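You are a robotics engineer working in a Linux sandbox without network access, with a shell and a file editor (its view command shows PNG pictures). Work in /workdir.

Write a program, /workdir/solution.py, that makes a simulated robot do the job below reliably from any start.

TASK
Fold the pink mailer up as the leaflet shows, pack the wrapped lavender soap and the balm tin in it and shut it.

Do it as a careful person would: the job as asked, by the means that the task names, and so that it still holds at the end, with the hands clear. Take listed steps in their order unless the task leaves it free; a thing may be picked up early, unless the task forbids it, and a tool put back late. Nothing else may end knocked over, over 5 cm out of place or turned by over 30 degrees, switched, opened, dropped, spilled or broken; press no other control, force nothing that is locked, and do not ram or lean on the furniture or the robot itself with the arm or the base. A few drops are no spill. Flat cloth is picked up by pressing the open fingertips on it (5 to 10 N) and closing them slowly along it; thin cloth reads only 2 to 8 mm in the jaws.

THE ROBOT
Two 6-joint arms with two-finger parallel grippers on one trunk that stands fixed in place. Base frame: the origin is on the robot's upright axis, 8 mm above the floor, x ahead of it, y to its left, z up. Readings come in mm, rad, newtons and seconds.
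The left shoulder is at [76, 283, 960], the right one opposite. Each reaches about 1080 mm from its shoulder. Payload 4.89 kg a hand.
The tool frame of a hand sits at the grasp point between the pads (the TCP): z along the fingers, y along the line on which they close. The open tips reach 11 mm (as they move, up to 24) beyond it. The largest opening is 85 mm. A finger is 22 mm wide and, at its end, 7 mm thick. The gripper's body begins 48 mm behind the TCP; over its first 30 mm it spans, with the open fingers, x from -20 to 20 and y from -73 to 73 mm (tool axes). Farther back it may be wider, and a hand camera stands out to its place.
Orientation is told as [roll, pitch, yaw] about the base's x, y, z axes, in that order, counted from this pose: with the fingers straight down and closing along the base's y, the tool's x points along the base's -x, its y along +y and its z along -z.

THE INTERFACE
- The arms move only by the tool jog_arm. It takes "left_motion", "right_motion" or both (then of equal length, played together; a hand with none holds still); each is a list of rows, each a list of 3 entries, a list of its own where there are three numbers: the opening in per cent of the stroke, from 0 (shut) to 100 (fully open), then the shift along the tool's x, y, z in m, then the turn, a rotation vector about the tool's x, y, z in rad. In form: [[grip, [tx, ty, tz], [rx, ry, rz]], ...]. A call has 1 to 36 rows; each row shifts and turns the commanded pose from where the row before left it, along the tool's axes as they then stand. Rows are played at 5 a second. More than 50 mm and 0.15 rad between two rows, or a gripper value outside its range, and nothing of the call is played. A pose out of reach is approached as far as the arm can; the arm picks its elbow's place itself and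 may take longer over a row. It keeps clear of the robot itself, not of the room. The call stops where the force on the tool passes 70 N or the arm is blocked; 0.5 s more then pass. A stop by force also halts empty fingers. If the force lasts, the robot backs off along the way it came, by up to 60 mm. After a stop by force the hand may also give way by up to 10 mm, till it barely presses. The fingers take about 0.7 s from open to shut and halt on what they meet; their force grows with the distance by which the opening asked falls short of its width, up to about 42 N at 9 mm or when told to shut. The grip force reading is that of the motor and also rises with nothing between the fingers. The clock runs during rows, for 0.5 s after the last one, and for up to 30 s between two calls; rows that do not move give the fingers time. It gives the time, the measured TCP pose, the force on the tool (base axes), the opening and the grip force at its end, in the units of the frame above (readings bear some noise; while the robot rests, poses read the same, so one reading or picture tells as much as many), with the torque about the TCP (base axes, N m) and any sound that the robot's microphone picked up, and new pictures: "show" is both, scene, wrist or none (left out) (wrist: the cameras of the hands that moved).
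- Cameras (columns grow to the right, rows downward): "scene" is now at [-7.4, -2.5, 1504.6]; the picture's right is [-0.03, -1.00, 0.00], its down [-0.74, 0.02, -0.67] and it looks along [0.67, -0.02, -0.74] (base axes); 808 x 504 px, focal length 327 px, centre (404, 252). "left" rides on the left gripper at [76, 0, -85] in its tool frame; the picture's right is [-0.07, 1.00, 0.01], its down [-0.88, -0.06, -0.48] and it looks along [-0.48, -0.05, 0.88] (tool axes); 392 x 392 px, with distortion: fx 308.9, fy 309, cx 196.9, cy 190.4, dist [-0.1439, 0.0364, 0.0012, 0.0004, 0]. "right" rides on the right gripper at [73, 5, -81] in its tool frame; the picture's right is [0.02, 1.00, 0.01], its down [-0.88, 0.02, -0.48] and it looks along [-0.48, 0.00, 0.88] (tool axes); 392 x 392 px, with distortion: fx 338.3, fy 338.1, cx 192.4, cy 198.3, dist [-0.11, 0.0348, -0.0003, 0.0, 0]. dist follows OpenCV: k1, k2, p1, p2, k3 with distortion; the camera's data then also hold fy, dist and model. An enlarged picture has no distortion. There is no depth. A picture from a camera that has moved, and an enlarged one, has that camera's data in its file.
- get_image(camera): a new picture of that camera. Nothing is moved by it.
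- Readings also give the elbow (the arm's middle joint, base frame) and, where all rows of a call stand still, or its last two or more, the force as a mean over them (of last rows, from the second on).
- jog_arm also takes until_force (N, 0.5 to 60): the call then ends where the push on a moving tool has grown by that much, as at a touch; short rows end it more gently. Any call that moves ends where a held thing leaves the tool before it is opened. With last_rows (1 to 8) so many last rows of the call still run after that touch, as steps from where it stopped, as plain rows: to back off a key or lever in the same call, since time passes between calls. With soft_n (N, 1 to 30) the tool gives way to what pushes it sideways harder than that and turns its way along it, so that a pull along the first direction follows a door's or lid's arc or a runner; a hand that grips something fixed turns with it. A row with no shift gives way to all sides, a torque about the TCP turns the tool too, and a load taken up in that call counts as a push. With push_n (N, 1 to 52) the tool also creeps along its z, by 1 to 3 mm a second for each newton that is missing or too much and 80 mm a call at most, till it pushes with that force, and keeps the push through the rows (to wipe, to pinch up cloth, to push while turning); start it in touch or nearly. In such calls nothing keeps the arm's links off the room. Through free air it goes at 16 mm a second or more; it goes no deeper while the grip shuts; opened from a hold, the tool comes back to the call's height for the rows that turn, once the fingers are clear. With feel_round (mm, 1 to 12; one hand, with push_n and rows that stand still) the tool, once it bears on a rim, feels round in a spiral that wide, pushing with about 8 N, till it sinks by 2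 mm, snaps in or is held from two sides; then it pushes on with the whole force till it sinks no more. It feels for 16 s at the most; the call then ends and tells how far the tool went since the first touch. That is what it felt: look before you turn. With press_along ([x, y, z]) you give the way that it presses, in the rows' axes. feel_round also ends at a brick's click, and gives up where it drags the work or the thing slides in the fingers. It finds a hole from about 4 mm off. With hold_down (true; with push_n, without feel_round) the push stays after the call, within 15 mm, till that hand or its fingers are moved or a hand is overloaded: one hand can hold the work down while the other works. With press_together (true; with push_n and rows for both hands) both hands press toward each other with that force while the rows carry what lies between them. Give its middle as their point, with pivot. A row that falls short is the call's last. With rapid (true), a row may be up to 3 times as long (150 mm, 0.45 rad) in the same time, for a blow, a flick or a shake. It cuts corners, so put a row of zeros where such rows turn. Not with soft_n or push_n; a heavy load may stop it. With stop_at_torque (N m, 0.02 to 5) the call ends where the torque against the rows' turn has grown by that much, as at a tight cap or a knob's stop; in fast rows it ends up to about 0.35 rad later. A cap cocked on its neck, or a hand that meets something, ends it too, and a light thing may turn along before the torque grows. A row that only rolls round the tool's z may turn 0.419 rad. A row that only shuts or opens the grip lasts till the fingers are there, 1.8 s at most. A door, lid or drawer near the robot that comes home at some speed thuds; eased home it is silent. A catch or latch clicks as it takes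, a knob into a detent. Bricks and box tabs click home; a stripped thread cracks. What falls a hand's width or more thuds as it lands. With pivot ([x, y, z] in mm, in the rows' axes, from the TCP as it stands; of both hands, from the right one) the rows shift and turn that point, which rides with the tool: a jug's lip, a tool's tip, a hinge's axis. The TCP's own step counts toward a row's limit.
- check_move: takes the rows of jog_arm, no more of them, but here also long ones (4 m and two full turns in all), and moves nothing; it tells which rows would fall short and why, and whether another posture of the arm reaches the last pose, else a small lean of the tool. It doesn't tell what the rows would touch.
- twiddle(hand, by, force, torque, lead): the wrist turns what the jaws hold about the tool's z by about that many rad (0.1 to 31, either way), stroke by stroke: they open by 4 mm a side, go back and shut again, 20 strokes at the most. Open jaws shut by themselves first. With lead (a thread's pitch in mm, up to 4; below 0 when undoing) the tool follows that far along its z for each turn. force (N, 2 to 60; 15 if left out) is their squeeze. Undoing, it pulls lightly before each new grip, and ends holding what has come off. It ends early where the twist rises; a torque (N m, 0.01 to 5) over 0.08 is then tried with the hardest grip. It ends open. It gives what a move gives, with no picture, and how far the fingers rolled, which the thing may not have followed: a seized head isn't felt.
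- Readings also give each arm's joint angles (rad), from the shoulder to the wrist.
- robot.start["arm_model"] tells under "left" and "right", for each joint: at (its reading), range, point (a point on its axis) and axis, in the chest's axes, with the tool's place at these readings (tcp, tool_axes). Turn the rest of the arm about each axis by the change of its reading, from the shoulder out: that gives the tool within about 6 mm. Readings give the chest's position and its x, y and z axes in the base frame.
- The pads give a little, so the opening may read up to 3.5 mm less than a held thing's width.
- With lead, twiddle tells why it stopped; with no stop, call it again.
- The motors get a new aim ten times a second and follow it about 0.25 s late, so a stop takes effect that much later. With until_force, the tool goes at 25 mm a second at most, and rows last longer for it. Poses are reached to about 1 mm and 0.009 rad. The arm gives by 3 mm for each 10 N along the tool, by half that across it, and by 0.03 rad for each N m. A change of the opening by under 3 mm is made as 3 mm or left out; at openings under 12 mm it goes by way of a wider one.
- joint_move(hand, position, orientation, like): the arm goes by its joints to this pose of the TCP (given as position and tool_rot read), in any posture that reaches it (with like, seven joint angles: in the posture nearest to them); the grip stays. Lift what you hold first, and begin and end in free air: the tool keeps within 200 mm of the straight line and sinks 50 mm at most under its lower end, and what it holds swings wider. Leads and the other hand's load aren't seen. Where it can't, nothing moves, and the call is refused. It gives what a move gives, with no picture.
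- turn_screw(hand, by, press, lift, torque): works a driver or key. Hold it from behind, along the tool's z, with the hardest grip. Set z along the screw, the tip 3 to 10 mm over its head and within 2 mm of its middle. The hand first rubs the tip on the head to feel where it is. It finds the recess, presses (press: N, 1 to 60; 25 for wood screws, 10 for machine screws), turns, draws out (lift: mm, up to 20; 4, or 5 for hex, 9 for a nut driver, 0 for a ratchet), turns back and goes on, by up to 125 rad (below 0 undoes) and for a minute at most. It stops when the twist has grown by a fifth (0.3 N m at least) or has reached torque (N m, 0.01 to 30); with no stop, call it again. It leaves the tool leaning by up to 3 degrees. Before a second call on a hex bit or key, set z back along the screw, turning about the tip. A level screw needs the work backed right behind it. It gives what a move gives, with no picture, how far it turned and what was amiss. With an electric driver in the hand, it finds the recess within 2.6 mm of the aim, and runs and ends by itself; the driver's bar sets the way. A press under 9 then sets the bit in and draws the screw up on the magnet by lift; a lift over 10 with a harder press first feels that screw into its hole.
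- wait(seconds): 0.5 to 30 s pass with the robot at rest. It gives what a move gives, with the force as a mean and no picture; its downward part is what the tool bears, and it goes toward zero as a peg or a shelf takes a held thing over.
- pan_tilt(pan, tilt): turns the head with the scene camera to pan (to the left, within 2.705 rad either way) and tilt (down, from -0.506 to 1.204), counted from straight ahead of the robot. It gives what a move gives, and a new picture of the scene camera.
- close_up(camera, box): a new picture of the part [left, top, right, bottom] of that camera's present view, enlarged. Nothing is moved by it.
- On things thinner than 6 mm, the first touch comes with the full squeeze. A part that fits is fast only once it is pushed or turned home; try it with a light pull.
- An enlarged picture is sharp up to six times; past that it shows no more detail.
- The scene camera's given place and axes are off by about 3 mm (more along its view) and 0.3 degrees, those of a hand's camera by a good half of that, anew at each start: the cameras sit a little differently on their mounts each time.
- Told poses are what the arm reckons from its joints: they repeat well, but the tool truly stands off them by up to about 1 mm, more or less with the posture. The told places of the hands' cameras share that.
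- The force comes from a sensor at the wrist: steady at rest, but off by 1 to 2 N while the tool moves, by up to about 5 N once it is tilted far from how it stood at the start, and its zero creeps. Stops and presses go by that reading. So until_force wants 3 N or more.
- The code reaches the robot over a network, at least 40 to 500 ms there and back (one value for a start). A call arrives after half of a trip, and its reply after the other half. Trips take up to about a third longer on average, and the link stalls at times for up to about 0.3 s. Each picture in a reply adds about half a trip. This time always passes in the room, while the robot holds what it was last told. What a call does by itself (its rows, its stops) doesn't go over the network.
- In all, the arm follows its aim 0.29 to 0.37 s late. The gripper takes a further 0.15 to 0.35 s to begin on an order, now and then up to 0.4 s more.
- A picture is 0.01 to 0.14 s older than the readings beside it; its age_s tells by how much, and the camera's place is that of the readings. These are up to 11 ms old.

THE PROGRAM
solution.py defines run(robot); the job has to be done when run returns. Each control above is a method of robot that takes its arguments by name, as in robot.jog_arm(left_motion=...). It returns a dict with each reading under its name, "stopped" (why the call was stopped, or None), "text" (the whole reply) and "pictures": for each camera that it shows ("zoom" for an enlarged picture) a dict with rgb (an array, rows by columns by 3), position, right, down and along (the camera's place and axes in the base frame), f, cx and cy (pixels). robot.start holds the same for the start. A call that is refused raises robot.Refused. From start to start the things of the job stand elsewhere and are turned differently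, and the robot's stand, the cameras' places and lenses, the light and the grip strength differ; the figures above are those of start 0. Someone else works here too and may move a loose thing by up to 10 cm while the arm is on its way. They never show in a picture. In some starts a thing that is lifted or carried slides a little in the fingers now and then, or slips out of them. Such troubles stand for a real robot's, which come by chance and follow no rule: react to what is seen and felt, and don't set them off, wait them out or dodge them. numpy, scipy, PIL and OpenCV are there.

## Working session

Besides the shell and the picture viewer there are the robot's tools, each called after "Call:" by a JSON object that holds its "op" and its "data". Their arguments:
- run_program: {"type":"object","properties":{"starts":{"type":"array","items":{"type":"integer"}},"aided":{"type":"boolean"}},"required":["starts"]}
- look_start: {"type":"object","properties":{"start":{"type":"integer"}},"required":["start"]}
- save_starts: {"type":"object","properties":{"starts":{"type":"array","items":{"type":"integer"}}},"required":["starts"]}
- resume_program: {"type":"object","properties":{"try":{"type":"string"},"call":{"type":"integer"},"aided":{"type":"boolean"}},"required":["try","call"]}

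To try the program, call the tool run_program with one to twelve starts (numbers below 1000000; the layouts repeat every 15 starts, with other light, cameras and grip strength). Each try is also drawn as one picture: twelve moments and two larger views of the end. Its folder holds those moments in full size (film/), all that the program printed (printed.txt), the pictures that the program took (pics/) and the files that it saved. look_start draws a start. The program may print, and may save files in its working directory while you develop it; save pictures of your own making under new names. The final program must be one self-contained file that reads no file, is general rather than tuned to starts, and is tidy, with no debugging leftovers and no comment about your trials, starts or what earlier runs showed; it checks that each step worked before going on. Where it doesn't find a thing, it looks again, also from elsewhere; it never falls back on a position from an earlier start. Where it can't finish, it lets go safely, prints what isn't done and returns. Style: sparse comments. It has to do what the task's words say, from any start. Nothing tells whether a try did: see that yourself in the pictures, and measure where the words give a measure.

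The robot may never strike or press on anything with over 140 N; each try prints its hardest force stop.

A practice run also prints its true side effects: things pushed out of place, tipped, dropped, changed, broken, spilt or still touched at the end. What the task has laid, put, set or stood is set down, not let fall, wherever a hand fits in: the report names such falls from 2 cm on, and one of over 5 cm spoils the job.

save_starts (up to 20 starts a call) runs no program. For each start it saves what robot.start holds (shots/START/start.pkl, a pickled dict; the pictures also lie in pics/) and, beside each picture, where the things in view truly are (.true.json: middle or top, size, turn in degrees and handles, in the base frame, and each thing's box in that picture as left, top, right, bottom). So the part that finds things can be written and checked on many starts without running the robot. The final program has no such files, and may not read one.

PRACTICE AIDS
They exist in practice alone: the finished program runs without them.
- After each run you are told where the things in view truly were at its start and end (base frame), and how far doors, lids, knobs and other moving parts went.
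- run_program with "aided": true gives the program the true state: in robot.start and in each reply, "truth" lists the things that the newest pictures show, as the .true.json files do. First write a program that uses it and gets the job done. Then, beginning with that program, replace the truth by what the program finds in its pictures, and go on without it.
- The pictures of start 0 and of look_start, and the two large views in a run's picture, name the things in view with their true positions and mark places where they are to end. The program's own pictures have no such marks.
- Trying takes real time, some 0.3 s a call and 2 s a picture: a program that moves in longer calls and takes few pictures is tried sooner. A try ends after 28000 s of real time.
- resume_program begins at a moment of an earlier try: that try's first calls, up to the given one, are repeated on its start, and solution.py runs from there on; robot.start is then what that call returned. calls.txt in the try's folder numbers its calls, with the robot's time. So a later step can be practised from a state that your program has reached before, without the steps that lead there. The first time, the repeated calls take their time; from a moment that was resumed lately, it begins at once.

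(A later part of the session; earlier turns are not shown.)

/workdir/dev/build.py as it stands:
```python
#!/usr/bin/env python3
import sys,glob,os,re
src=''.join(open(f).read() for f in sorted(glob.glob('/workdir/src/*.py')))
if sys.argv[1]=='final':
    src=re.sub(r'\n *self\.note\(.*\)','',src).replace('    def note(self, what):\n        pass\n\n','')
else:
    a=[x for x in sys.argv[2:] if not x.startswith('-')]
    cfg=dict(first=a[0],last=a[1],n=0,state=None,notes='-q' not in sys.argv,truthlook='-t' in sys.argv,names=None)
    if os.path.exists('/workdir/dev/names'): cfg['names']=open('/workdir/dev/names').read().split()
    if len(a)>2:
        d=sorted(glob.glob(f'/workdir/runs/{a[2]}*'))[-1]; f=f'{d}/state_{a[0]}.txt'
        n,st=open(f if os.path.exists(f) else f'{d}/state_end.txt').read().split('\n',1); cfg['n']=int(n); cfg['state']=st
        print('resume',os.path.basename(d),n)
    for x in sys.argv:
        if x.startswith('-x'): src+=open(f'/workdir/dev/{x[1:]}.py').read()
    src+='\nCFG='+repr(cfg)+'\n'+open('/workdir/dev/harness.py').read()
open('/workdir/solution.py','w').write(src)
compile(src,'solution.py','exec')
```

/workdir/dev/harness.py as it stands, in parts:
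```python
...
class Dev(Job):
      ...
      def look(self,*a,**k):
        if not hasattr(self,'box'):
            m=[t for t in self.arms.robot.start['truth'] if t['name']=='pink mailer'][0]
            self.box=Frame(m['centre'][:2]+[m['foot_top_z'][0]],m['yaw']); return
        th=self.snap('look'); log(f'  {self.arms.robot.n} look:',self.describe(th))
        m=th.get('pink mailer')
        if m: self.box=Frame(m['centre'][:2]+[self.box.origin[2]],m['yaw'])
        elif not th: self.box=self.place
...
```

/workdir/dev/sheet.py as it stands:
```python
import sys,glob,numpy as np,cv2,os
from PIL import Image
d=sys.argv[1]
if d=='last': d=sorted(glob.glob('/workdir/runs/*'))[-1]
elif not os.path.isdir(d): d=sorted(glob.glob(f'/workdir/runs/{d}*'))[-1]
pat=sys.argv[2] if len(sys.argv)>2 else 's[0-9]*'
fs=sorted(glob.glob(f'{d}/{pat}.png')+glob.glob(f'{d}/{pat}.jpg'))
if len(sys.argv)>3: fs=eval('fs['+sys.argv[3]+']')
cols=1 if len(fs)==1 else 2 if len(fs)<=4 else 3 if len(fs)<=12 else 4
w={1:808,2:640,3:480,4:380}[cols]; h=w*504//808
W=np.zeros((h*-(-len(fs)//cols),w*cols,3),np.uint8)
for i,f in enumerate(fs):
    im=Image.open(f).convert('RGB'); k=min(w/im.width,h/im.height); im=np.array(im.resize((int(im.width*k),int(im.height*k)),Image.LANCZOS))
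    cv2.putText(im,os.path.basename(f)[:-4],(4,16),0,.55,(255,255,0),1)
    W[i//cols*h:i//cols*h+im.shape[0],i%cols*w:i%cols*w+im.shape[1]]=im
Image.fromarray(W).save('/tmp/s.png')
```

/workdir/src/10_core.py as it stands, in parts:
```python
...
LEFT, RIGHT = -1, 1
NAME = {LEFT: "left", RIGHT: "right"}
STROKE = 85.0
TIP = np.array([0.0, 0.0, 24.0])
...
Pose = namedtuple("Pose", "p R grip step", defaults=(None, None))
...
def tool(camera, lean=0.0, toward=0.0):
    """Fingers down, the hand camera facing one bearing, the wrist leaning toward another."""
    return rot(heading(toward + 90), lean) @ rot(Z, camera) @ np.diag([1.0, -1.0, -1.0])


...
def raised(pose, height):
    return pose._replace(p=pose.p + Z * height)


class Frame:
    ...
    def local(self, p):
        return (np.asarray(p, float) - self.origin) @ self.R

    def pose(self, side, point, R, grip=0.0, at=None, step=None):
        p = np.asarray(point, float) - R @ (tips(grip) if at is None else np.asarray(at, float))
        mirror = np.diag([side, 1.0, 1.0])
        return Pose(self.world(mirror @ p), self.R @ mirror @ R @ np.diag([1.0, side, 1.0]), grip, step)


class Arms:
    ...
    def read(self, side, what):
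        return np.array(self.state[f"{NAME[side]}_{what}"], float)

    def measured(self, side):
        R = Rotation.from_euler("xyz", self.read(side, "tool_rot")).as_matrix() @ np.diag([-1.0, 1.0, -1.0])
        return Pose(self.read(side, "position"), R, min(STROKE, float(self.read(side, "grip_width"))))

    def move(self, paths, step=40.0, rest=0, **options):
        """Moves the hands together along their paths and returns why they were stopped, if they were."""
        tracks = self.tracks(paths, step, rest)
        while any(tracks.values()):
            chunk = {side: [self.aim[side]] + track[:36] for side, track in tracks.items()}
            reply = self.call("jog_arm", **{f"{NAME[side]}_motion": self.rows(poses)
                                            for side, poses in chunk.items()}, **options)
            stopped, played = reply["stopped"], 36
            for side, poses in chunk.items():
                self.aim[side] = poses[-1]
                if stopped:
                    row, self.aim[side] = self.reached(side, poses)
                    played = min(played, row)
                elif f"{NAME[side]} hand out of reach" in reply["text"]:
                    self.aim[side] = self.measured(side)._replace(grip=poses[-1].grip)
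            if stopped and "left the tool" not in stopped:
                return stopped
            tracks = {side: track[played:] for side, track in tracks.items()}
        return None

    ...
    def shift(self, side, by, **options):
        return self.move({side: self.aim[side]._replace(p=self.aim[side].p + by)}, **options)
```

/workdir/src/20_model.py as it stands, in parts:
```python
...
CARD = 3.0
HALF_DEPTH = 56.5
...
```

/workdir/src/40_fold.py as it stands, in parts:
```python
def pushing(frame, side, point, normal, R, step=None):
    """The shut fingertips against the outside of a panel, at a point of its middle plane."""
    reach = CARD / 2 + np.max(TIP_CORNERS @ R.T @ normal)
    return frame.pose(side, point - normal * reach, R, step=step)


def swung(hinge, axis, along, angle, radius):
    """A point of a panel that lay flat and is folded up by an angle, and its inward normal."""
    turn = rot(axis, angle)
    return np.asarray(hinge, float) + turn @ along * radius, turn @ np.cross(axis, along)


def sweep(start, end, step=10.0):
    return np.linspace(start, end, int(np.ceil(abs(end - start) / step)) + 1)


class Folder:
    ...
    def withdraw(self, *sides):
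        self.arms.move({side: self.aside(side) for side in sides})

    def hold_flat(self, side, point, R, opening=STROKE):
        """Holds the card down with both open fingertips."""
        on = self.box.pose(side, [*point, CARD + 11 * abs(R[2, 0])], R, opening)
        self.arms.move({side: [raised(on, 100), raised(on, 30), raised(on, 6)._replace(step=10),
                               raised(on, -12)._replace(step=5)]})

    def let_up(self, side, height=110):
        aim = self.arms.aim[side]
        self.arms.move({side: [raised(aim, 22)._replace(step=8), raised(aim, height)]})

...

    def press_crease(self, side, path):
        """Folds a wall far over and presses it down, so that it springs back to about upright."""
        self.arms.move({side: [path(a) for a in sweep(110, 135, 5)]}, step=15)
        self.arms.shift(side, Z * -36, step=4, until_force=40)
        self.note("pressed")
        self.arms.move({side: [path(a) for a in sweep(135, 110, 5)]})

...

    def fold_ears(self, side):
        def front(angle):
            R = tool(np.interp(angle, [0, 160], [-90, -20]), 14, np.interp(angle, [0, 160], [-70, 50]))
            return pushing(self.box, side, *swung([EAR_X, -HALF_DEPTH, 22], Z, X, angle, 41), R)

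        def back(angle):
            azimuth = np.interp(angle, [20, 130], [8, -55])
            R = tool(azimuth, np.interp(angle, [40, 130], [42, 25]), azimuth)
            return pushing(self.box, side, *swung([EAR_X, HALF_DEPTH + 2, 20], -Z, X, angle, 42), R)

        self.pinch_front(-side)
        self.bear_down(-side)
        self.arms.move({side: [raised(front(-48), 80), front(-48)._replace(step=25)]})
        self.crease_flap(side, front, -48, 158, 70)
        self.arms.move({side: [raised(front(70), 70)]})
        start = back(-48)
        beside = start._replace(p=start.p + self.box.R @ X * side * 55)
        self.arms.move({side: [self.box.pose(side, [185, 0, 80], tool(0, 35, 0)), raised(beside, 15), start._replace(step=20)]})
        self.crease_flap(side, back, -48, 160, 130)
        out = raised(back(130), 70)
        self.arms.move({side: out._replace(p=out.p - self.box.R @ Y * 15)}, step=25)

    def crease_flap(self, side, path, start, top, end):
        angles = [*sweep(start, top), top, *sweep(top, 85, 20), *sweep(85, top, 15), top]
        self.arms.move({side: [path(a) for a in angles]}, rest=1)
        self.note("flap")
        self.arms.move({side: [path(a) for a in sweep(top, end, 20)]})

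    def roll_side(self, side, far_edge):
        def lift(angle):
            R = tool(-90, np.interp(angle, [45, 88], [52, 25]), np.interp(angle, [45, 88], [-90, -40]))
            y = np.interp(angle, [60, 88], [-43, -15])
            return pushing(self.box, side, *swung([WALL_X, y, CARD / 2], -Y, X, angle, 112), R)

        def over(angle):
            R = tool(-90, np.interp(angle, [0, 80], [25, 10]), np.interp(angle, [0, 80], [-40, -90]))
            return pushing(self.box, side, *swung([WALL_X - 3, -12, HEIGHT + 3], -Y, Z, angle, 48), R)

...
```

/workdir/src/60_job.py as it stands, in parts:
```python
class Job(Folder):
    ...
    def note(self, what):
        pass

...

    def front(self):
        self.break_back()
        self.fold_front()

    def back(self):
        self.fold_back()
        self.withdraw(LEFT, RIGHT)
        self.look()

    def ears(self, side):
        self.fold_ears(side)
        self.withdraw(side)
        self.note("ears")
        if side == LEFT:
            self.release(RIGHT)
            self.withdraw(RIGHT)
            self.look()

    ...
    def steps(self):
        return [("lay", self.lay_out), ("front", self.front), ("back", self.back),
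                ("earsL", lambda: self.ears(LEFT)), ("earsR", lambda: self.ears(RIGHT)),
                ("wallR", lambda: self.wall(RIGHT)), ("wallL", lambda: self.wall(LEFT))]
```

View /tmp/s.png

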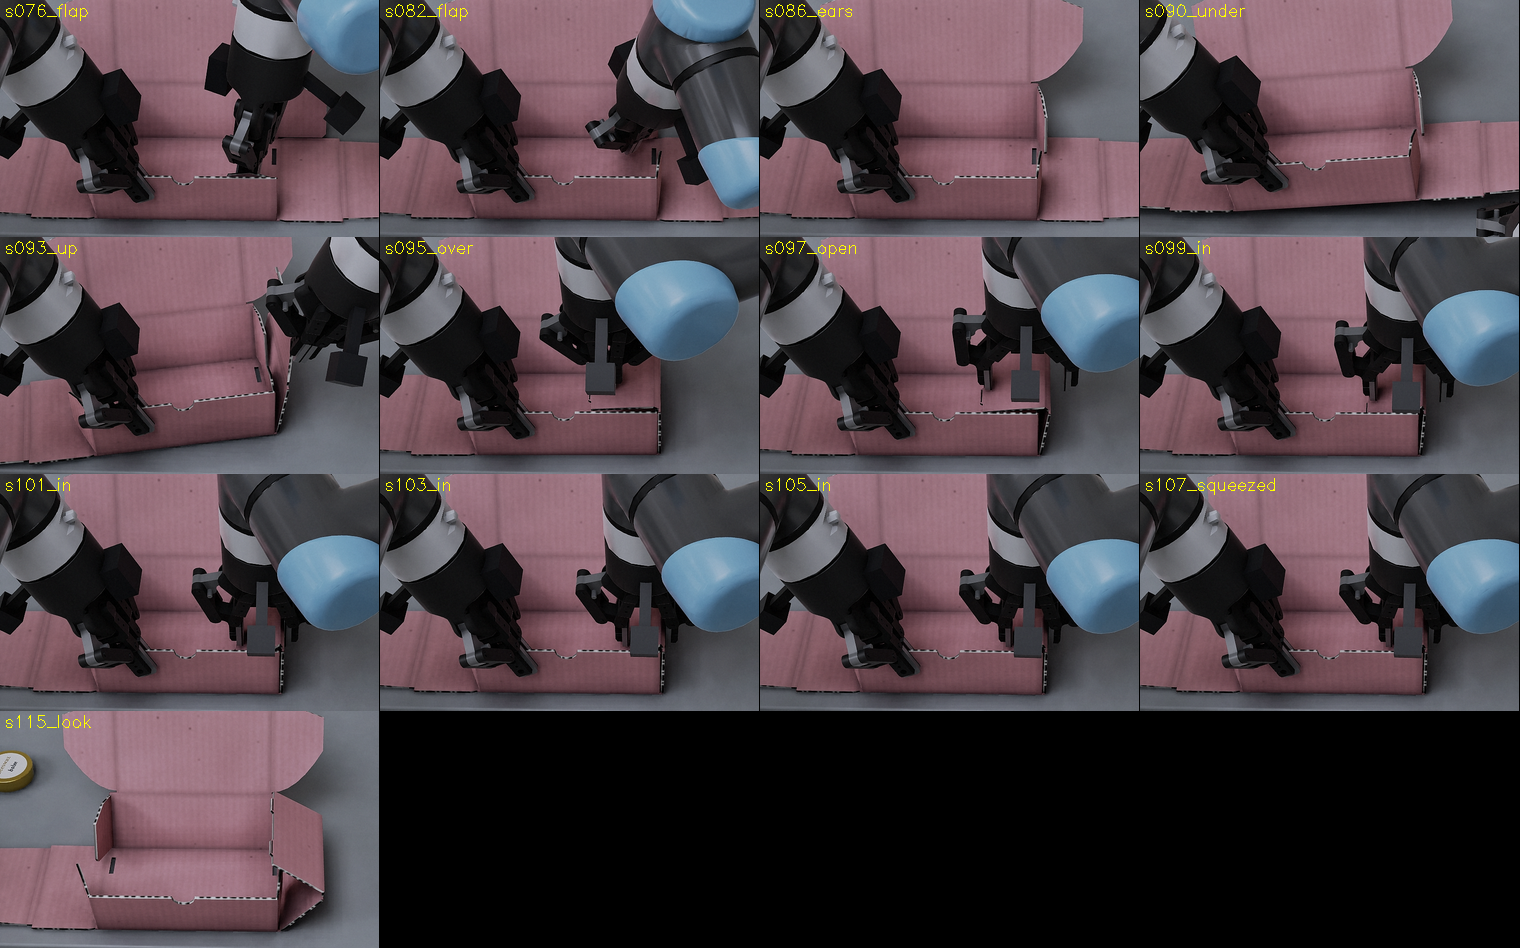

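```bash
cd /workdir
python3 - <<'E'
p='/workdir/src/40_fold.py'; s=open(p).read()
a=s.index("    def press_crease"); b=s.index("    def fold_ears")
s=s[:a]+'''    def press_crease(self, path):
        """Folds a wall far over and presses it down, twice, so that it springs back to about upright."""
        for _ in range(2):
            self.arms.move({RIGHT: [path(a) for a in (*sweep(70, 110, 15), *sweep(118, 140, 6))]}, step=25)
            self.arms.move({RIGHT: [path(150), path(165), raised(path(165), -22)]}, step=5, until_force=48)
            self.note("pressed")
            self.arms.move({RIGHT: [path(a) for a in (140, 132, 125, 110, 90, 70)]})
            self.note("rest")

    def front_path(self, angle, radius=None):
        radius = radius or np.interp(angle, [0, 50, 130], [50, 47, 53])
        R = tool(0, np.interp(angle, [50, 135], [55, 18]), np.interp(angle, [50, 135], [-90, -60]))
        return pushing(self.box, RIGHT, *swung([45, -HALF_DEPTH, CARD / 2], -X, -Y, angle, radius), R)

    def way_under_front(self):
        under = self.front_path(-20, 54)
        outside = under._replace(p=under.p - self.box.R @ Y * 45)
        return [raised(outside, 120), outside, under._replace(step=15)]

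    def break_back(self):
        """Swings the floor up against the held back wall, which leaves the lid off the table afterward."""
        def path(angle):
            return pushing(self.box, RIGHT, *swung([45, HALF_DEPTH, CARD / 2], -X, -Y, angle, 161), tool(0, 55, -90))

        self.hold_flat(LEFT, [35, 110], tool(0, 15, 0), 25)
        self.arms.move({RIGHT: self.way_under_front()})
        self.arms.move({RIGHT: [path(a) for a in sweep(5, 77)]}, step=20)
        self.arms.move({RIGHT: [*(path(a) for a in sweep(77, 15, 12)), self.way_under_front()[0]]})
        self.let_up(LEFT, 90)

    def fold_front(self):
        self.hold_flat(LEFT, [95, 22], tool(-90, 6, -90))
        self.note("held")
        self.arms.move({RIGHT: self.way_under_front()})
        self.arms.move({RIGHT: [self.front_path(a) for a in sweep(-10, 60)]}, step=12)
        self.press_crease(self.front_path)
        self.arms.move({RIGHT: self.front_path(65, 125)})
        self.let_up(LEFT)

    def back_path(self, angle):
        R = tool(np.interp(angle, [100, 125], [-90, 0]), np.interp(angle, [105, 135], [30, 15]),
                 np.interp(angle, [50, 110, 135], [-20, 0, 25]))
        if angle < 85:
            edge = swung([106, HALF_DEPTH, CARD / 2], X, Y, angle, 162)[0]
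            return self.box.pose(RIGHT, edge + Y * 13, R, at=[0, 0, 0])
        x, radius = np.interp(angle, [90, 125, 140], [92, 86, 30]), np.interp(angle, [125, 132], [141, 53])
        return pushing(self.box, RIGHT, *swung([x, HALF_DEPTH, CARD / 2], X, Y, angle, radius), R)

    def fold_back(self):
        self.hold_flat(LEFT, [185, 0], tool(0, 20, 0), rocking=103)
        start = self.back_path(21)
        beside = start._replace(p=start.p + self.box.R @ X * 65)
        self.arms.move({RIGHT: [self.box.pose(RIGHT, [160, -60, 90], tool(-30, 33, -50)),
                                raised(beside, 20), start._replace(step=20)]})
        self.note("behind")
        self.arms.move({RIGHT: [self.back_path(a) for a in sweep(30, 60)]}, step=20)
        self.press_crease(self.back_path)
        back = self.back_path(65)
        self.arms.move({RIGHT: [back._replace(p=back.p + self.box.R @ [90, 0, 10]),
                                self.box.pose(RIGHT, [185, -40, 120], tool(-30, 33, -50))]})
        self.let_up(LEFT)

'''+s[b:]
a=s.index("    def hold_flat"); b=s.index("    def let_up")
s=s[:a]+'''    def hold_flat(self, side, point, R, opening=STROKE, rocking=np.inf):
        """Holds the card down with both open fingertips; raised card is followed down on its arc."""
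        on = self.box.pose(side, [*point, CARD + 11 * abs(R[2, 0])], R, opening)
        self.arms.move({side: [Pose(on.p + self.box.R @ [0, min(height, 55) ** 2 / (2 * rocking), height], on.R, opening, step)
                               for height, step in ((100, None), (55, None), (30, 15), (6, 10), (-12, 5))]})

'''+s[b:]
open(p,'w').write(s)
p='/workdir/src/60_job.py'; s=open(p).read()
a=s.index("    def front(self)"); b=s.index("    def ears(")
s=s[:a]+'''    def back(self):
        self.break_back()
        self.fold_back()

    def front(self):
        self.fold_front()
        self.withdraw(LEFT, RIGHT)
        self.look()

'''+s[b:]
s=s.replace('("front", self.front), ("back", self.back)','("back", self.back), ("front", self.front)')
open(p,'w').write(s)
E
dev/build.py dev lay front -t && python3 dev/mock.py 13; cp runs/015_start13/state_front.txt /tmp/st; mkdir -p runs/000_a; cp /tmp/st runs/000_a/state_back.txt; dev/build.py dev back front 000 -t
```

```text
== lay call 0 t=0 real=0
== back call 6 t=7 real=0
== front call 28 t=69 real=0
== done t=103 real=0
resume 000_a 10
```

Call:
{"op": "resume_program", "data": {"try": "015_start13", "call": 10, "aided": true}}

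```text
start 13: the program ran to its end; ended at 118 s after 43 calls; force stops 0; side effects: none; picture: runs/019_start13/film.png
truly, at the start (base frame, mm): pink mailer middle [741.0, 118.0, 735.0], turned -84.0 degrees; wrapped lavender soap middle [732.0, -189.0, 743.0], turned 122.0 degrees; pink mailer inside top [745.0, 118.0, 737.0], turned -84.0 degrees; balm tin middle [868.0, 316.0, 742.0], turned -11.0 degrees; pink mailer left inner wall middle [720.0, 311.0, 735.0], turned to 0.0 degrees (shut 90.0, open 0.0); pink mailer left wall top middle [724.0, 277.0, 735.0], turned to 0.0 degrees (shut 90.0, open 0.0); pink mailer left front ear middle [643.0, 223.0, 735.0], turned to -0.0 degrees (shut 90.0, open 0.0); pink mailer right front ear middle [667.0, -6.0, 735.0], turned to -0.0 degrees (shut 90.0, open 0.0); pink mailer left outer wall middle [728.0, 242.0, 735.0], turned to -0.0 degrees (shut 90.0, open 0.0); pink mailer right inner wall middle [762.0, -75.0, 735.0], turned to 0.0 degrees (shut 90.0, open 0.0); pink mailer right wall top middle [758.0, -41.0, 735.0], turned to 0.0 degrees (shut 90.0, open 0.0); pink mailer left back ear middle [815.0, 241.0, 735.0], turned to 0.0 degrees (shut 90.0, open 0.0); pink mailer right outer wall middle [754.0, -6.0, 735.0], turned to -0.0 degrees (shut 90.0, open 0.0); pink mailer front wall middle [654.0, 109.0, 735.0], turned to 0.0 degrees (shut 90.0, open 0.0); shoe spray can middle [763.0, -377.0, 811.0], turned 122.0 degrees; pink mailer left lid wing middle [904.0, 241.0, 735.0], turned to 0.0 degrees (shut 90.0, open 0.0)
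truly, at the end (base frame, mm): pink mailer middle [760.0, 118.0, 735.0], turned -50.0 degrees; wrapped lavender soap middle [732.0, -189.0, 743.0], turned 122.0 degrees; pink mailer inside top [763.0, 121.0, 737.0], turned -50.0 degrees; balm tin middle [868.0, 316.0, 742.0], turned -11.0 degrees; pink mailer left lid wing middle [764.0, 258.0, 848.0], turned to 0.2 degrees (shut 90.0, open 0.0); pink mailer left inner wall middle [636.0, 267.0, 736.0], turned to 0.8 degrees (shut 90.0, open 0.0); pink mailer left wall top middle [658.0, 240.0, 735.0], turned to 0.9 degrees (shut 90.0, open 0.0); pink mailer left back ear middle [738.0, 250.0, 763.0], turned to -5.0 degrees (shut 90.0, open 0.0); pink mailer left outer wall middle [680.0, 214.0, 735.0], turned to 0.0 degrees (shut 90.0, open 0.0); pink mailer left front ear middle [626.0, 155.0, 756.0], turned to 1.2 degrees (shut 90.0, open 0.0); pink mailer tuck flap middle [850.0, 194.0, 926.0], turned to 0.0 degrees (shut 90.0, open 0.0); pink mailer right front ear middle [774.0, -21.0, 755.0], turned to 0.0 degrees (shut 90.0, open 0.0); pink mailer lid middle [831.0, 177.0, 848.0], turned to 0.2 degrees (shut 90.0, open 0.0); shoe spray can middle [763.0, -377.0, 811.0], turned 122.0 degrees; pink mailer front wall middle [699.0, 67.0, 756.0], turned to 41.6 degrees (shut 90.0, open 0.0); pink mailer back wall middle [811.0, 161.0, 765.0], turned to 72.2 degrees (shut 90.0, open 0.0)
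truly, parts that move: pink mailer left inner wall turns from 90 (shut) to 0 (open) degrees: 0 at the start, 0 to 0.9 on the way, 0.8 at the end; pink mailer left wall top turns from 90 (shut) to 0 (open) degrees: 0 at the start, -0.2 to 1.1 on the way, 0.9 at the end; pink mailer left front ear turns from 90 (shut) to 0 (open) degrees: -0 at the start, -0 to 1.3 on the way, 1.2 at the end; pink mailer right front ear turns from 90 (shut) to 0 (open) degrees: -0 at the start, -0 to -0 on the way, 0 at the end; pink mailer left outer wall turns from 90 (shut) to 0 (open) degrees: -0 at the start, -0 to 0.3 on the way, 0 at the end; pink mailer right inner wall turns from 90 (shut) to 0 (open) degrees: 0 at the start, 0 to 0 on the way, 0 at the end; pink mailer right wall top turns from 90 (shut) to 0 (open) degrees: 0 at the start, 0 to 0 on the way, -0 at the end; pink mailer left back ear turns from 90 (shut) to 0 (open) degrees: 0 at the start, -17 to 0.1 on the way, -5 at the end
```

```bash
cd /workdir && dev/l
```

```text
/workdir/runs/019_start13
== back call 10 t=14 real=0
  #15 stopped in row 5 (left hand): the held thing left the tool; the commanded pose is now the measured one
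  18 behind: l(-185,-0,6)F(2,-6,24)g85.0 r(95,224,39)F(1,1,1)g0.0 | m(-0,-1,-0) y0 t0 bw=31
  23 pressed: l(-185,0,6)F(1,-3,4)g85.0 r(30,15,35)F(1,2,8)g0.0 | m(-1,-3,-0) y0 t0 bw=144 lbe=-17 rbe=-17
  25 rest: l(-186,1,6)F(1,-2,5)g85.0 r(95,124,132)F(0,1,0)g0.0 | m(-1,-18,-0) y-5 t0 bw=77 lbe=-4 rbe=-4
  28 pressed: l(-186,1,6)F(1,1,3)g85.0 r(30,11,21)F(2,1,49)g0.0 | m(-1,-20,-0) y-5 t0 bw=145 lbe=-15 rbe=-15
  30 rest: l(-186,1,6)F(1,-2,5)g85.0 r(94,124,132)F(0,1,1)g0.0 | m(-1,-23,-0) y-6 t0 bw=80 lbe=-4 rbe=-4
== front call 34 t=81 real=127
  35 held: l(-96,22,4)F(0,-2,6)g85.0 r(185,-44,116)F(1,1,0)g0.0 | m(-1,-23,-0) y-6 t0 bw=76 lbe=-4
  40 pressed: l(-97,22,3)F(-2,2,4)g85.0 r(46,-8,2)F(6,-5,20)g0.0 | m(-28,66,-0) y39 t0 bw=72 fw=44 lbe=-5
  42 rest: l(-96,22,3)F(-1,0,5)g85.0 r(45,-85,39)F(2,2,-1)g0.0 | m(-28,66,-0) y39 t0 bw=72 fw=42 lbe=-5 rbe=-4
  45 pressed: l(-96,22,4)F(0,2,5)g85.0 r(46,-8,2)F(3,-4,19)g0.0 | m(-28,68,-0) y40 t0 bw=72 fw=42 lbe=-5
  47 rest: l(-96,22,4)F(0,0,5)g85.0 r(46,-86,39)F(2,2,-0)g0.0 | m(-28,68,-0) y40 t0 bw=72 fw=42 lbe=-5 rbe=-4
  52 look: m(-28,67,-0) y40 t0 bw=72 fw=42 lbe=-5
== done t=118 real=195
```

View /tmp/s.png

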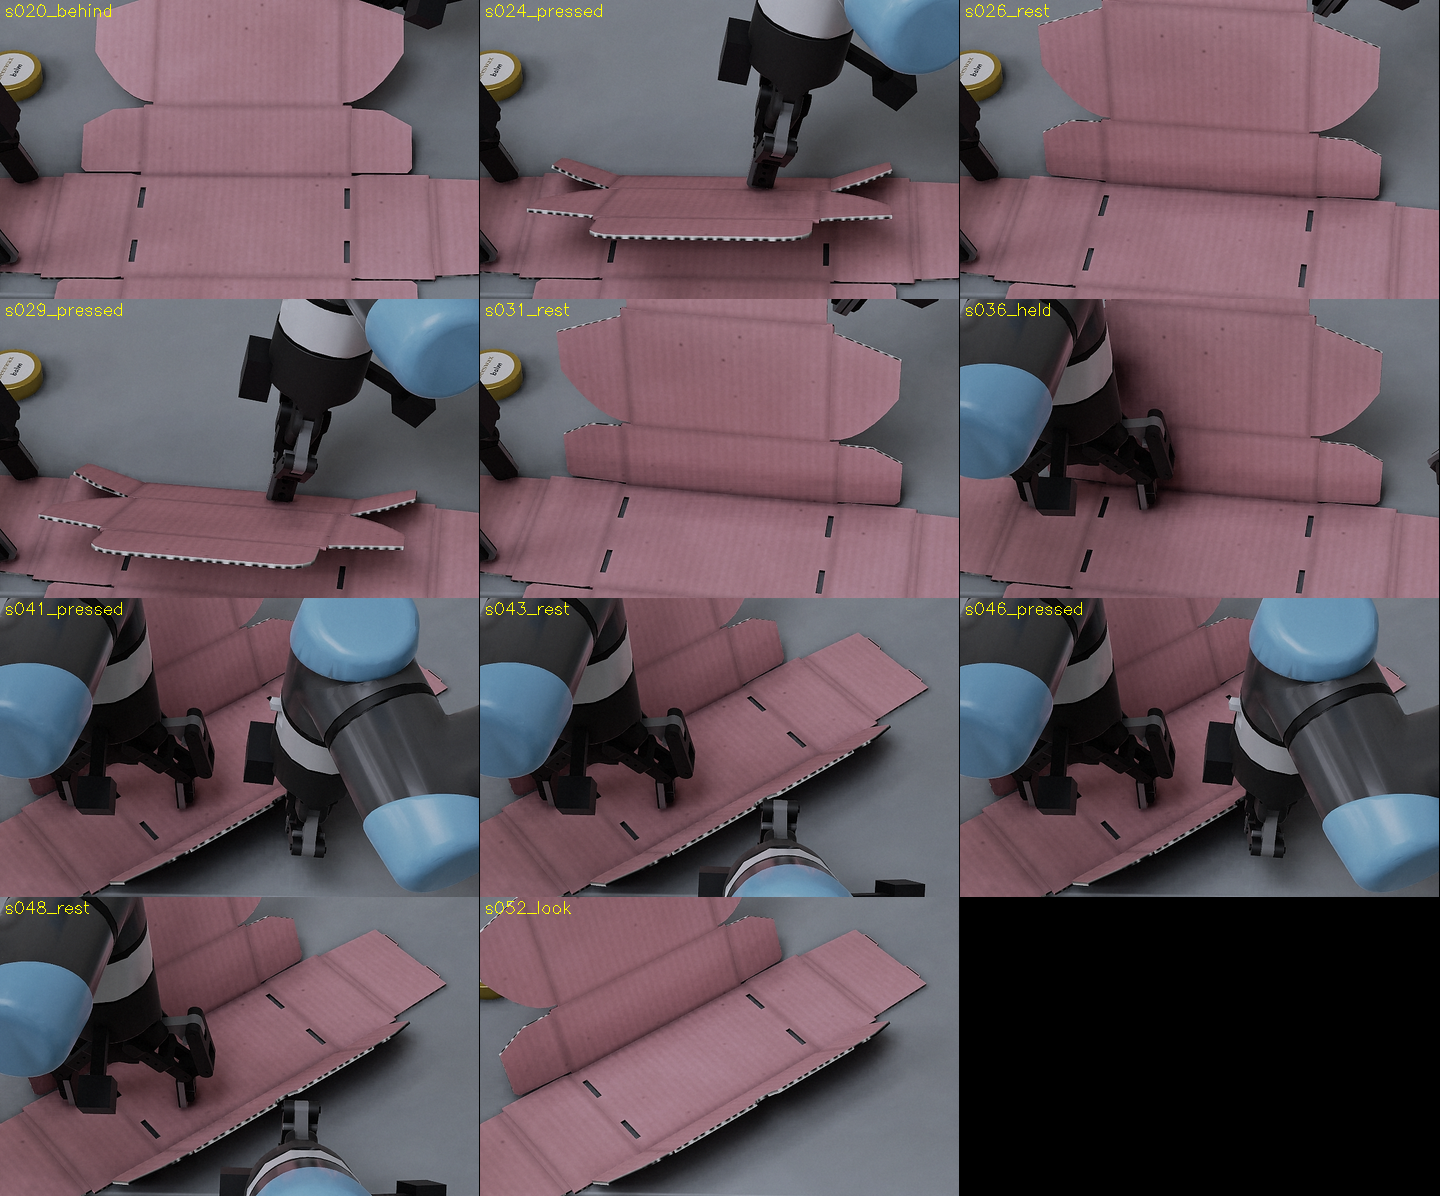

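```bash
cd /workdir
python3 - <<'E'
p='/workdir/src/10_core.py'; s=open(p).read()
s=s.replace('''            if stopped and "left the tool" not in stopped:
''','''            for side in set(NAME) - set(chunk):
                if stopped:
                    self.aim[side] = self.measured(side)._replace(grip=self.aim[side].grip)
            if stopped and "left the tool" not in stopped:
''')
open(p,'w').write(s)
E
cat > dev/x1.py <<'E'
def _pc(self, path):
    for _ in range(2):
        self.arms.move({RIGHT: [path(a) for a in (*sweep(70, 110, 15), *sweep(118, 140, 6))]}, step=25)
        self.arms.move({RIGHT: [path(150), path(160)]}, step=6)
        self.note("p")
        for i in range(4):
            if self.arms.read(RIGHT,'contact_force')[2]>42: break
            self.arms.shift(RIGHT,Z*-9,step=5)
            self.note("p")
        self.arms.move({RIGHT: [path(a) for a in (155, 140, 132, 125, 110, 90, 70)]})
        self.note("rest")
Job.press_crease=_pc
E
dev/build.py dev back front 000 -t -x1
```

```text
resume 000_a 10
```

Call:
{"op": "resume_program", "data": {"try": "015_start13", "call": 10, "aided": true}}

```text
start 13: the program ran to its end; ended at 135 s after 69 calls; force stops 0; side effects: none; picture: runs/020_start13/film.png
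truly, at the start (base frame, mm): pink mailer middle [741.0, 118.0, 735.0], turned -84.0 degrees; wrapped lavender soap middle [732.0, -189.0, 743.0], turned 122.0 degrees; pink mailer inside top [745.0, 118.0, 737.0], turned -84.0 degrees; balm tin middle [868.0, 316.0, 742.0], turned -11.0 degrees; pink mailer left inner wall middle [720.0, 311.0, 735.0], turned to 0.0 degrees (shut 90.0, open 0.0); pink mailer left wall top middle [724.0, 277.0, 735.0], turned to 0.0 degrees (shut 90.0, open 0.0); pink mailer left front ear middle [643.0, 223.0, 735.0], turned to -0.0 degrees (shut 90.0, open 0.0); pink mailer right front ear middle [667.0, -6.0, 735.0], turned to -0.0 degrees (shut 90.0, open 0.0); pink mailer left outer wall middle [728.0, 242.0, 735.0], turned to -0.0 degrees (shut 90.0, open 0.0); pink mailer right inner wall middle [762.0, -75.0, 735.0], turned to 0.0 degrees (shut 90.0, open 0.0); pink mailer right wall top middle [758.0, -41.0, 735.0], turned to 0.0 degrees (shut 90.0, open 0.0); pink mailer left back ear middle [815.0, 241.0, 735.0], turned to 0.0 degrees (shut 90.0, open 0.0); pink mailer right outer wall middle [754.0, -6.0, 735.0], turned to -0.0 degrees (shut 90.0, open 0.0); pink mailer front wall middle [654.0, 109.0, 735.0], turned to 0.0 degrees (shut 90.0, open 0.0); shoe spray can middle [763.0, -377.0, 811.0], turned 122.0 degrees; pink mailer left lid wing middle [904.0, 241.0, 735.0], turned to 0.0 degrees (shut 90.0, open 0.0)
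truly, at the end (base frame, mm): pink mailer middle [698.0, 87.0, 736.0], turned -88.0 degrees; wrapped lavender soap middle [732.0, -189.0, 743.0], turned 122.0 degrees; pink mailer inside top [702.0, 88.0, 737.0], turned -88.0 degrees; balm tin middle [868.0, 316.0, 742.0], turned -11.0 degrees; pink mailer right front ear middle [631.0, -23.0, 767.0], turned to -44.7 degrees (shut 90.0, open 0.0); pink mailer left front ear middle [623.0, 192.0, 767.0], turned to -44.7 degrees (shut 90.0, open 0.0); pink mailer left inner wall middle [691.0, 281.0, 736.0], turned to 0.2 degrees (shut 90.0, open 0.0); pink mailer right inner wall middle [705.0, -107.0, 736.0], turned to -0.0 degrees (shut 90.0, open 0.0); pink mailer left wall top middle [692.0, 247.0, 736.0], turned to 0.2 degrees (shut 90.0, open 0.0); pink mailer right wall top middle [704.0, -72.0, 736.0], turned to -0.0 degrees (shut 90.0, open 0.0); pink mailer left outer wall middle [694.0, 212.0, 736.0], turned to 0.0 degrees (shut 90.0, open 0.0); pink mailer right outer wall middle [702.0, -38.0, 736.0], turned to 0.0 degrees (shut 90.0, open 0.0); pink mailer left lid wing middle [795.0, 196.0, 823.0], turned to 0.2 degrees (shut 90.0, open 0.0); pink mailer right lid wing middle [802.0, -14.0, 823.0], turned to 1.3 degrees (shut 90.0, open 0.0); shoe spray can middle [763.0, -377.0, 811.0], turned 122.0 degrees; pink mailer left back ear middle [777.0, 205.0, 750.0], turned to -3.8 degrees (shut 90.0, open 0.0)
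truly, parts that move: pink mailer left inner wall turns from 90 (shut) to 0 (open) degrees: 0 at the start, 0 to 0.3 on the way, 0.2 at the end; pink mailer left wall top turns from 90 (shut) to 0 (open) degrees: 0 at the start, -0.2 to 0.2 on the way, 0.2 at the end; pink mailer left front ear turns from 90 (shut) to 0 (open) degrees: -0 at the start, -78.9 to 0.4 on the way, -44.7 at the end; pink mailer right front ear turns from 90 (shut) to 0 (open) degrees: -0 at the start, -78.9 to -0 on the way, -44.7 at the end; pink mailer left outer wall turns from 90 (shut) to 0 (open) degrees: -0 at the start, -0 to 0.3 on the way, 0 at the end; pink mailer right inner wall turns from 90 (shut) to 0 (open) degrees: 0 at the start, 0 to 0 on the way, -0 at the end; pink mailer right wall top turns from 90 (shut) to 0 (open) degrees: 0 at the start, 0 to 0 on the way, -0 at the end; pink mailer left back ear turns from 90 (shut) to 0 (open) degrees: 0 at the start, -51.6 to 0.1 on the way, -3.8 at the end
```

```bash
cd /workdir && dev/l
```

```text
/workdir/runs/020_start13
== back call 10 t=14 real=0
  #15 stopped in row 5 (left hand): the held thing left the tool; the commanded pose is now the measured one
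  18 behind: l(-185,-0,5)F(2,-6,25)g85.0 r(95,224,39)F(1,1,0)g0.0 | m(-1,-1,-0) y0 t0 bw=29
  23 p: l(-185,-0,5)F(2,-5,24)g85.0 r(30,14,37)F(1,9,22)g0.0 | m(-1,-3,-0) y0 t0 bw=142 lbe=-8 rbe=-8
  25 p: l(-185,-0,5)F(2,-4,23)g85.0 r(30,13,33)F(3,0,33)g0.0 | m(-1,-3,-0) y0 t0 bw=146 lbe=-18 rbe=-18
  27 p: l(-185,-0,5)F(2,-4,22)g85.0 r(30,12,29)F(2,-2,44)g0.0 | m(-1,-3,-0) y0 t0 bw=150 lbe=-28 rbe=-28
  29 rest: l(-185,-0,5)F(1,-6,25)g85.0 r(95,127,133)F(1,1,1)g0.0 | m(-1,-3,-0) y0 t0 bw=84 lbe=-12 rbe=-12
  32 p: l(-185,-0,5)F(1,-5,24)g85.0 r(30,13,34)F(-1,8,14)g0.0 | m(-1,-3,-0) y0 t0 bw=145 lbe=-18 rbe=-18
  34 p: l(-185,-0,5)F(1,-3,23)g85.0 r(31,12,31)F(2,-1,28)g0.0 | m(-1,-3,-0) y0 t0 bw=149 lbe=-26 rbe=-26
  36 p: l(-185,-0,5)F(1,-3,22)g85.0 r(30,12,28)F(3,-3,40)g0.0 | m(-1,-3,-0) y0 t0 bw=152 lbe=-35 rbe=-35
  38 p: l(-185,-0,5)F(1,-3,22)g85.0 r(30,10,24)F(1,-9,49)g0.0 | m(-1,-3,-0) y0 t0 bw=157 lbe=-52 rbe=-52
  40 rest: l(-185,-0,5)F(2,-5,25)g85.0 r(95,127,134)F(1,1,0)g0.0 | m(-1,-3,-0) y0 t0 bw=92 lbe=-30 rbe=-30
== front call 44 t=87 real=137
  45 held: l(-95,21,3)F(-2,-5,24)g85.0 r(186,-40,121)F(1,1,0)g0.0 | m(2,4,-0) y1 t0 bw=10 l=115 tf=-8
  50 p: l(-94,22,3)F(-1,-0,22)g85.0 r(45,-9,31)F(-1,-7,13)g0.0 | m(2,7,-0) y2 t0 bw=9 fw=146 lfe=-25 l=115 rfe=-25 tf=-3
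  52 p: l(-94,22,3)F(-1,-0,22)g85.0 r(45,-6,26)F(-2,1,18)g0.0 | m(2,7,-0) y2 t0 bw=9 fw=154 lfe=-51 l=115 rfe=-51 tf=-3
  54 p: l(-94,22,3)F(-1,0,22)g85.0 r(46,-5,19)F(1,2,22)g0.0 | m(2,7,-0) y2 t0 bw=9 fw=161 lfe=-77 l=115 rfe=-77 tf=-3
  56 p: l(-94,23,3)F(-1,1,21)g85.0 r(46,-5,18)F(3,-2,37)g0.0 | m(2,7,-0) y2 t0 bw=9 fw=162 lfe=-79 l=115 rfe=-79 tf=-3
  58 p: l(-94,23,3)F(-1,2,20)g85.0 r(46,-4,17)F(6,-7,55)g0.0 | m(2,7,-0) y2 t0 bw=9 fw=162 lfe=-79 l=114 rfe=-79 tf=-3
  60 rest: l(-95,22,3)F(-1,-1,23)g85.0 r(47,-83,44)F(2,2,-0)g0.0 | m(2,7,-0) y2 t0 bw=9 fw=94 lfe=-43 l=115 rfe=-43 tf=-3
  63 p: l(-95,22,3)F(-1,-0,23)g85.0 r(46,-9,25)F(-0,-2,6)g0.0 | m(2,7,-0) y2 t0 bw=9 fw=153 lfe=-54 l=115 rfe=-54 tf=-3
  65 p: l(-95,22,3)F(-1,-0,22)g85.0 r(46,-7,20)F(-0,2,12)g0.0 | m(2,7,-0) y2 t0 bw=9 fw=159 lfe=-72 l=115 rfe=-72 tf=-3
  67 p: l(-95,22,3)F(-1,0,22)g85.0 r(45,-6,18)F(2,1,24)g0.0 | m(2,7,-0) y2 t0 bw=9 fw=161 lfe=-78 l=115 rfe=-78 tf=-3
  69 p: l(-95,23,3)F(-1,1,21)g85.0 r(45,-6,17)F(4,-3,39)g0.0 | m(2,7,-0) y2 t0 bw=9 fw=162 lfe=-79 l=115 rfe=-79 tf=-3
  71 p: l(-95,23,3)F(-1,2,20)g85.0 r(45,-6,17)F(4,-8,57)g0.0 | m(2,7,-0) y2 t0 bw=9 fw=162 lfe=-79 l=114 rfe=-79 tf=-3
  73 rest: l(-95,22,3)F(-1,-0,23)g85.0 r(46,-83,44)F(1,2,-0)g0.0 | m(2,7,-0) y2 t0 bw=9 fw=97 lfe=-45 l=115 rfe=-45 tf=-3
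  78 look: m(3,5,0) y2 t0 lbe=-4 lfe=-45 rfe=-45
== done t=134 real=240
```

```bash
cd /workdir && python3 dev/sheet.py last 's0[34]*' '-4:'
```

```text
(no output)
```

View /tmp/s.png

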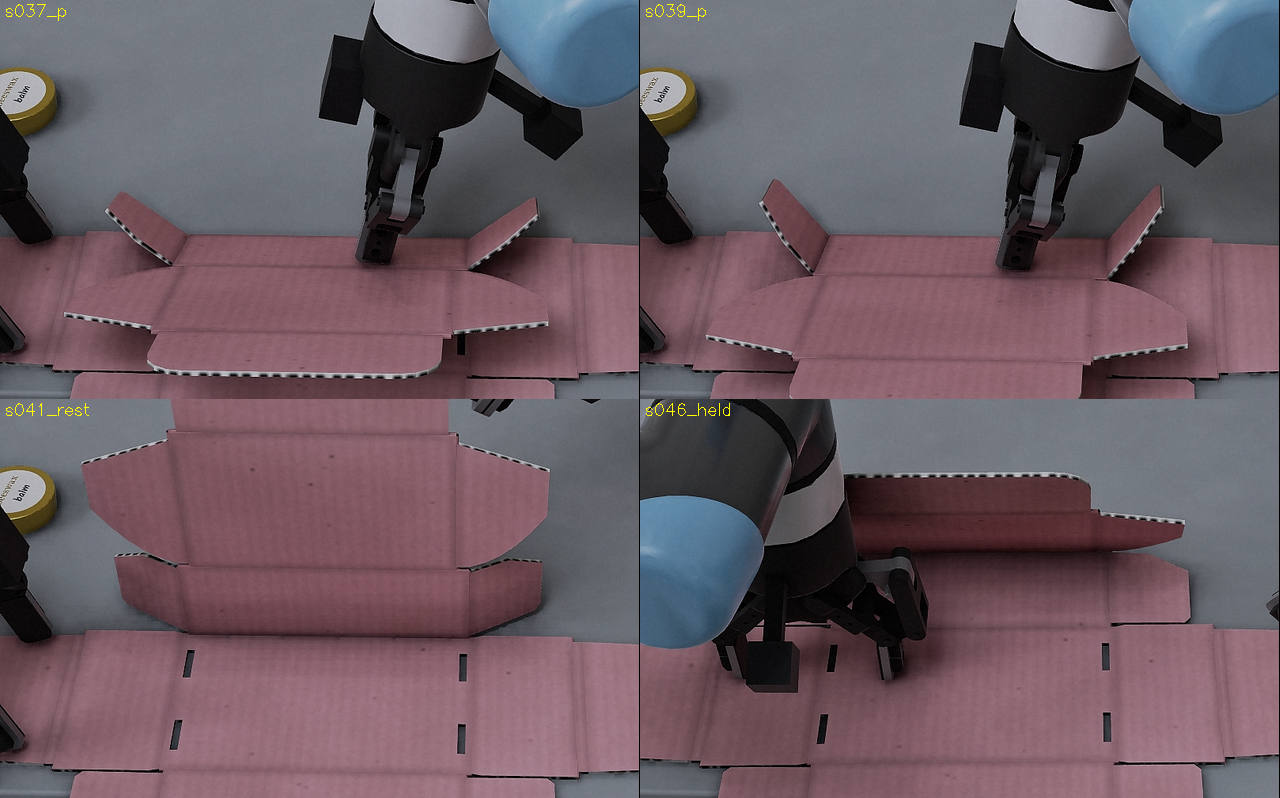

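```bash
cd /workdir
python3 - <<'E'
p='/workdir/src/40_fold.py'; s=open(p).read()
a=s.index("    def press_crease"); b=s.index("    def front_path")
s=s[:a]+'''    def press_crease(self, height):
        """Presses a folded wall down to a height, so that it springs back to about upright."""
        for _ in range(5):
            here = self.arms.measured(RIGHT)
            missing = self.box.local(here.p + here.R @ TIP)[2] - height
            spare = 52 - self.arms.read(RIGHT, "contact_force")[2]
            if missing < 0.7 or spare < 4:
                break
            self.arms.shift(RIGHT, -Z * min(1.8 * missing + 1, spare / 2), step=5)
        self.note("pressed")

'''+s[b:]
a=s.index("        self.arms.move({RIGHT: [*(path(a) for a in sweep(77"); b=s.index("    def back_path")
s=s[:a]+'''        self.arms.move({RIGHT: [*(path(a) for a in sweep(77, 10, 12)), self.way_under_front()[-1]]})
        self.let_up(LEFT, 80)

    def fold_front(self):
        self.hold_flat(LEFT, [70, 28], tool(-90))
        self.arms.move({RIGHT: [self.front_path(a) for a in sweep(-10, 150)]}, step=12)
        self.press_crease(28)
        self.arms.move({RIGHT: [*(self.front_path(a) for a in sweep(150, 60, 20)), self.front_path(60, 125)]})
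        self.let_up(LEFT, 100)

'''+s[b:]
a=s.index("    def fold_back"); b=s.index("    def fold_ears")
s=s[:a]+'''    def fold_back(self):
        self.hold_flat(LEFT, [185, 0], tool(0, 20, 0))
        start = self.back_path(21)
        beside = start._replace(p=start.p + self.box.R @ X * 65)
        self.arms.move({RIGHT: [self.box.pose(RIGHT, [160, -60, 110], tool(-30, 33, -50)),
                                raised(beside, 20), start._replace(step=20)]})
        self.arms.move({RIGHT: [self.back_path(a) for a in sweep(30, 60)]}, step=20)
        for height in (28, 25):
            self.arms.move({RIGHT: [self.back_path(a) for a in (*sweep(70, 110, 15), *sweep(118, 160, 6))]}, step=25)
            self.press_crease(height)
            self.arms.move({RIGHT: [self.back_path(a) for a in (155, 140, 132, 125, 110, 90, 70)]})
        self.note("rest")
        self.arms.shift(RIGHT, self.box.R @ [90, 10, 10])
        self.let_up(LEFT)

'''+s[b:]
a=s.index("    def hold_flat"); b=s.index("    def let_up")
s=s[:a]+'''    def hold_flat(self, side, point, R, opening=STROKE):
        """Holds the card down with both open fingertips."""
        on = self.box.pose(side, [*point, CARD + 11 * abs(R[2, 0])], R, opening)
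        self.arms.move({side: [raised(on, 100), raised(on, 30), raised(on, 6)._replace(step=10),
                               raised(on, -14)._replace(step=5)]})

'''+s[b:]
s=s.replace('''        start = back(-48)
        beside = start._replace(p=start.p + self.box.R @ X * side * 55)
        self.arms.move({side: [self.box.pose(side, [185, 0, 80], tool(0, 35, 0)), raised(beside, 15), start._replace(step=20)]})
        self.crease_flap(side, back, -48, 160, 130)
''','''        self.arms.move({side: [self.box.pose(side, point, tool(8, 40, 8)) for point in
                               ([175, -20, 80], [175, 105, 40], [140, 118, 25], [112, 116, 20])]}, step=30)
        self.crease_flap(side, back, -55, 160, 130)
''').replace("np.interp(angle, [40, 130], [42, 25])","np.interp(angle, [40, 130], [40, 25])")
s=s.replace('''            R = tool(-90, np.interp(angle, [45, 88], [52, 25]), np.interp(angle, [45, 88], [-90, -40]))
            y = np.interp(angle, [60, 88], [-43, -15])
''','''            R = tool(-90, np.interp(angle, [35, 70], [52, 33]), np.interp(angle, [35, 70], [-90, -20]))
            y = np.interp(angle, [70, 88], [-42, -15])
''').replace("R = tool(-90, np.interp(angle, [0, 80], [25, 10]), np.interp(angle, [0, 80], [-40, -90]))","R = tool(-90, np.interp(angle, [0, 80], [33, 10]), np.interp(angle, [20, 80], [-20, -90]))")
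open(p,'w').write(s)
p='/workdir/src/60_job.py'; s=open(p).read()
a=s.index("    def back(self)"); b=s.index("    def ears(")
s=s[:a]+'''    def front(self):
        self.break_back()
        self.fold_front()

    def back(self):
        self.fold_back()
        self.withdraw(LEFT, RIGHT)
        self.look()

'''+s[b:]
s=s.replace('("back", self.back), ("front", self.front)','("front", self.front), ("back", self.back)')
open(p,'w').write(s)
E
rm -r runs/000_a; dev/build.py dev lay wallR -t && python3 dev/mock.py 13; dev/build.py dev front wallR 015 -t
```

```text
== lay call 0 t=0 real=0
== front call 6 t=7 real=0
== back call 18 t=41 real=0
== earsL call 33 t=80 real=0
== earsR call 56 t=126 real=0
== wallR call 74 t=166 real=0
== done t=199 real=1
['roll_side:346', 'wall:401'] {'hands(14, 7)': 20.28}
resume 015_start13 10
```

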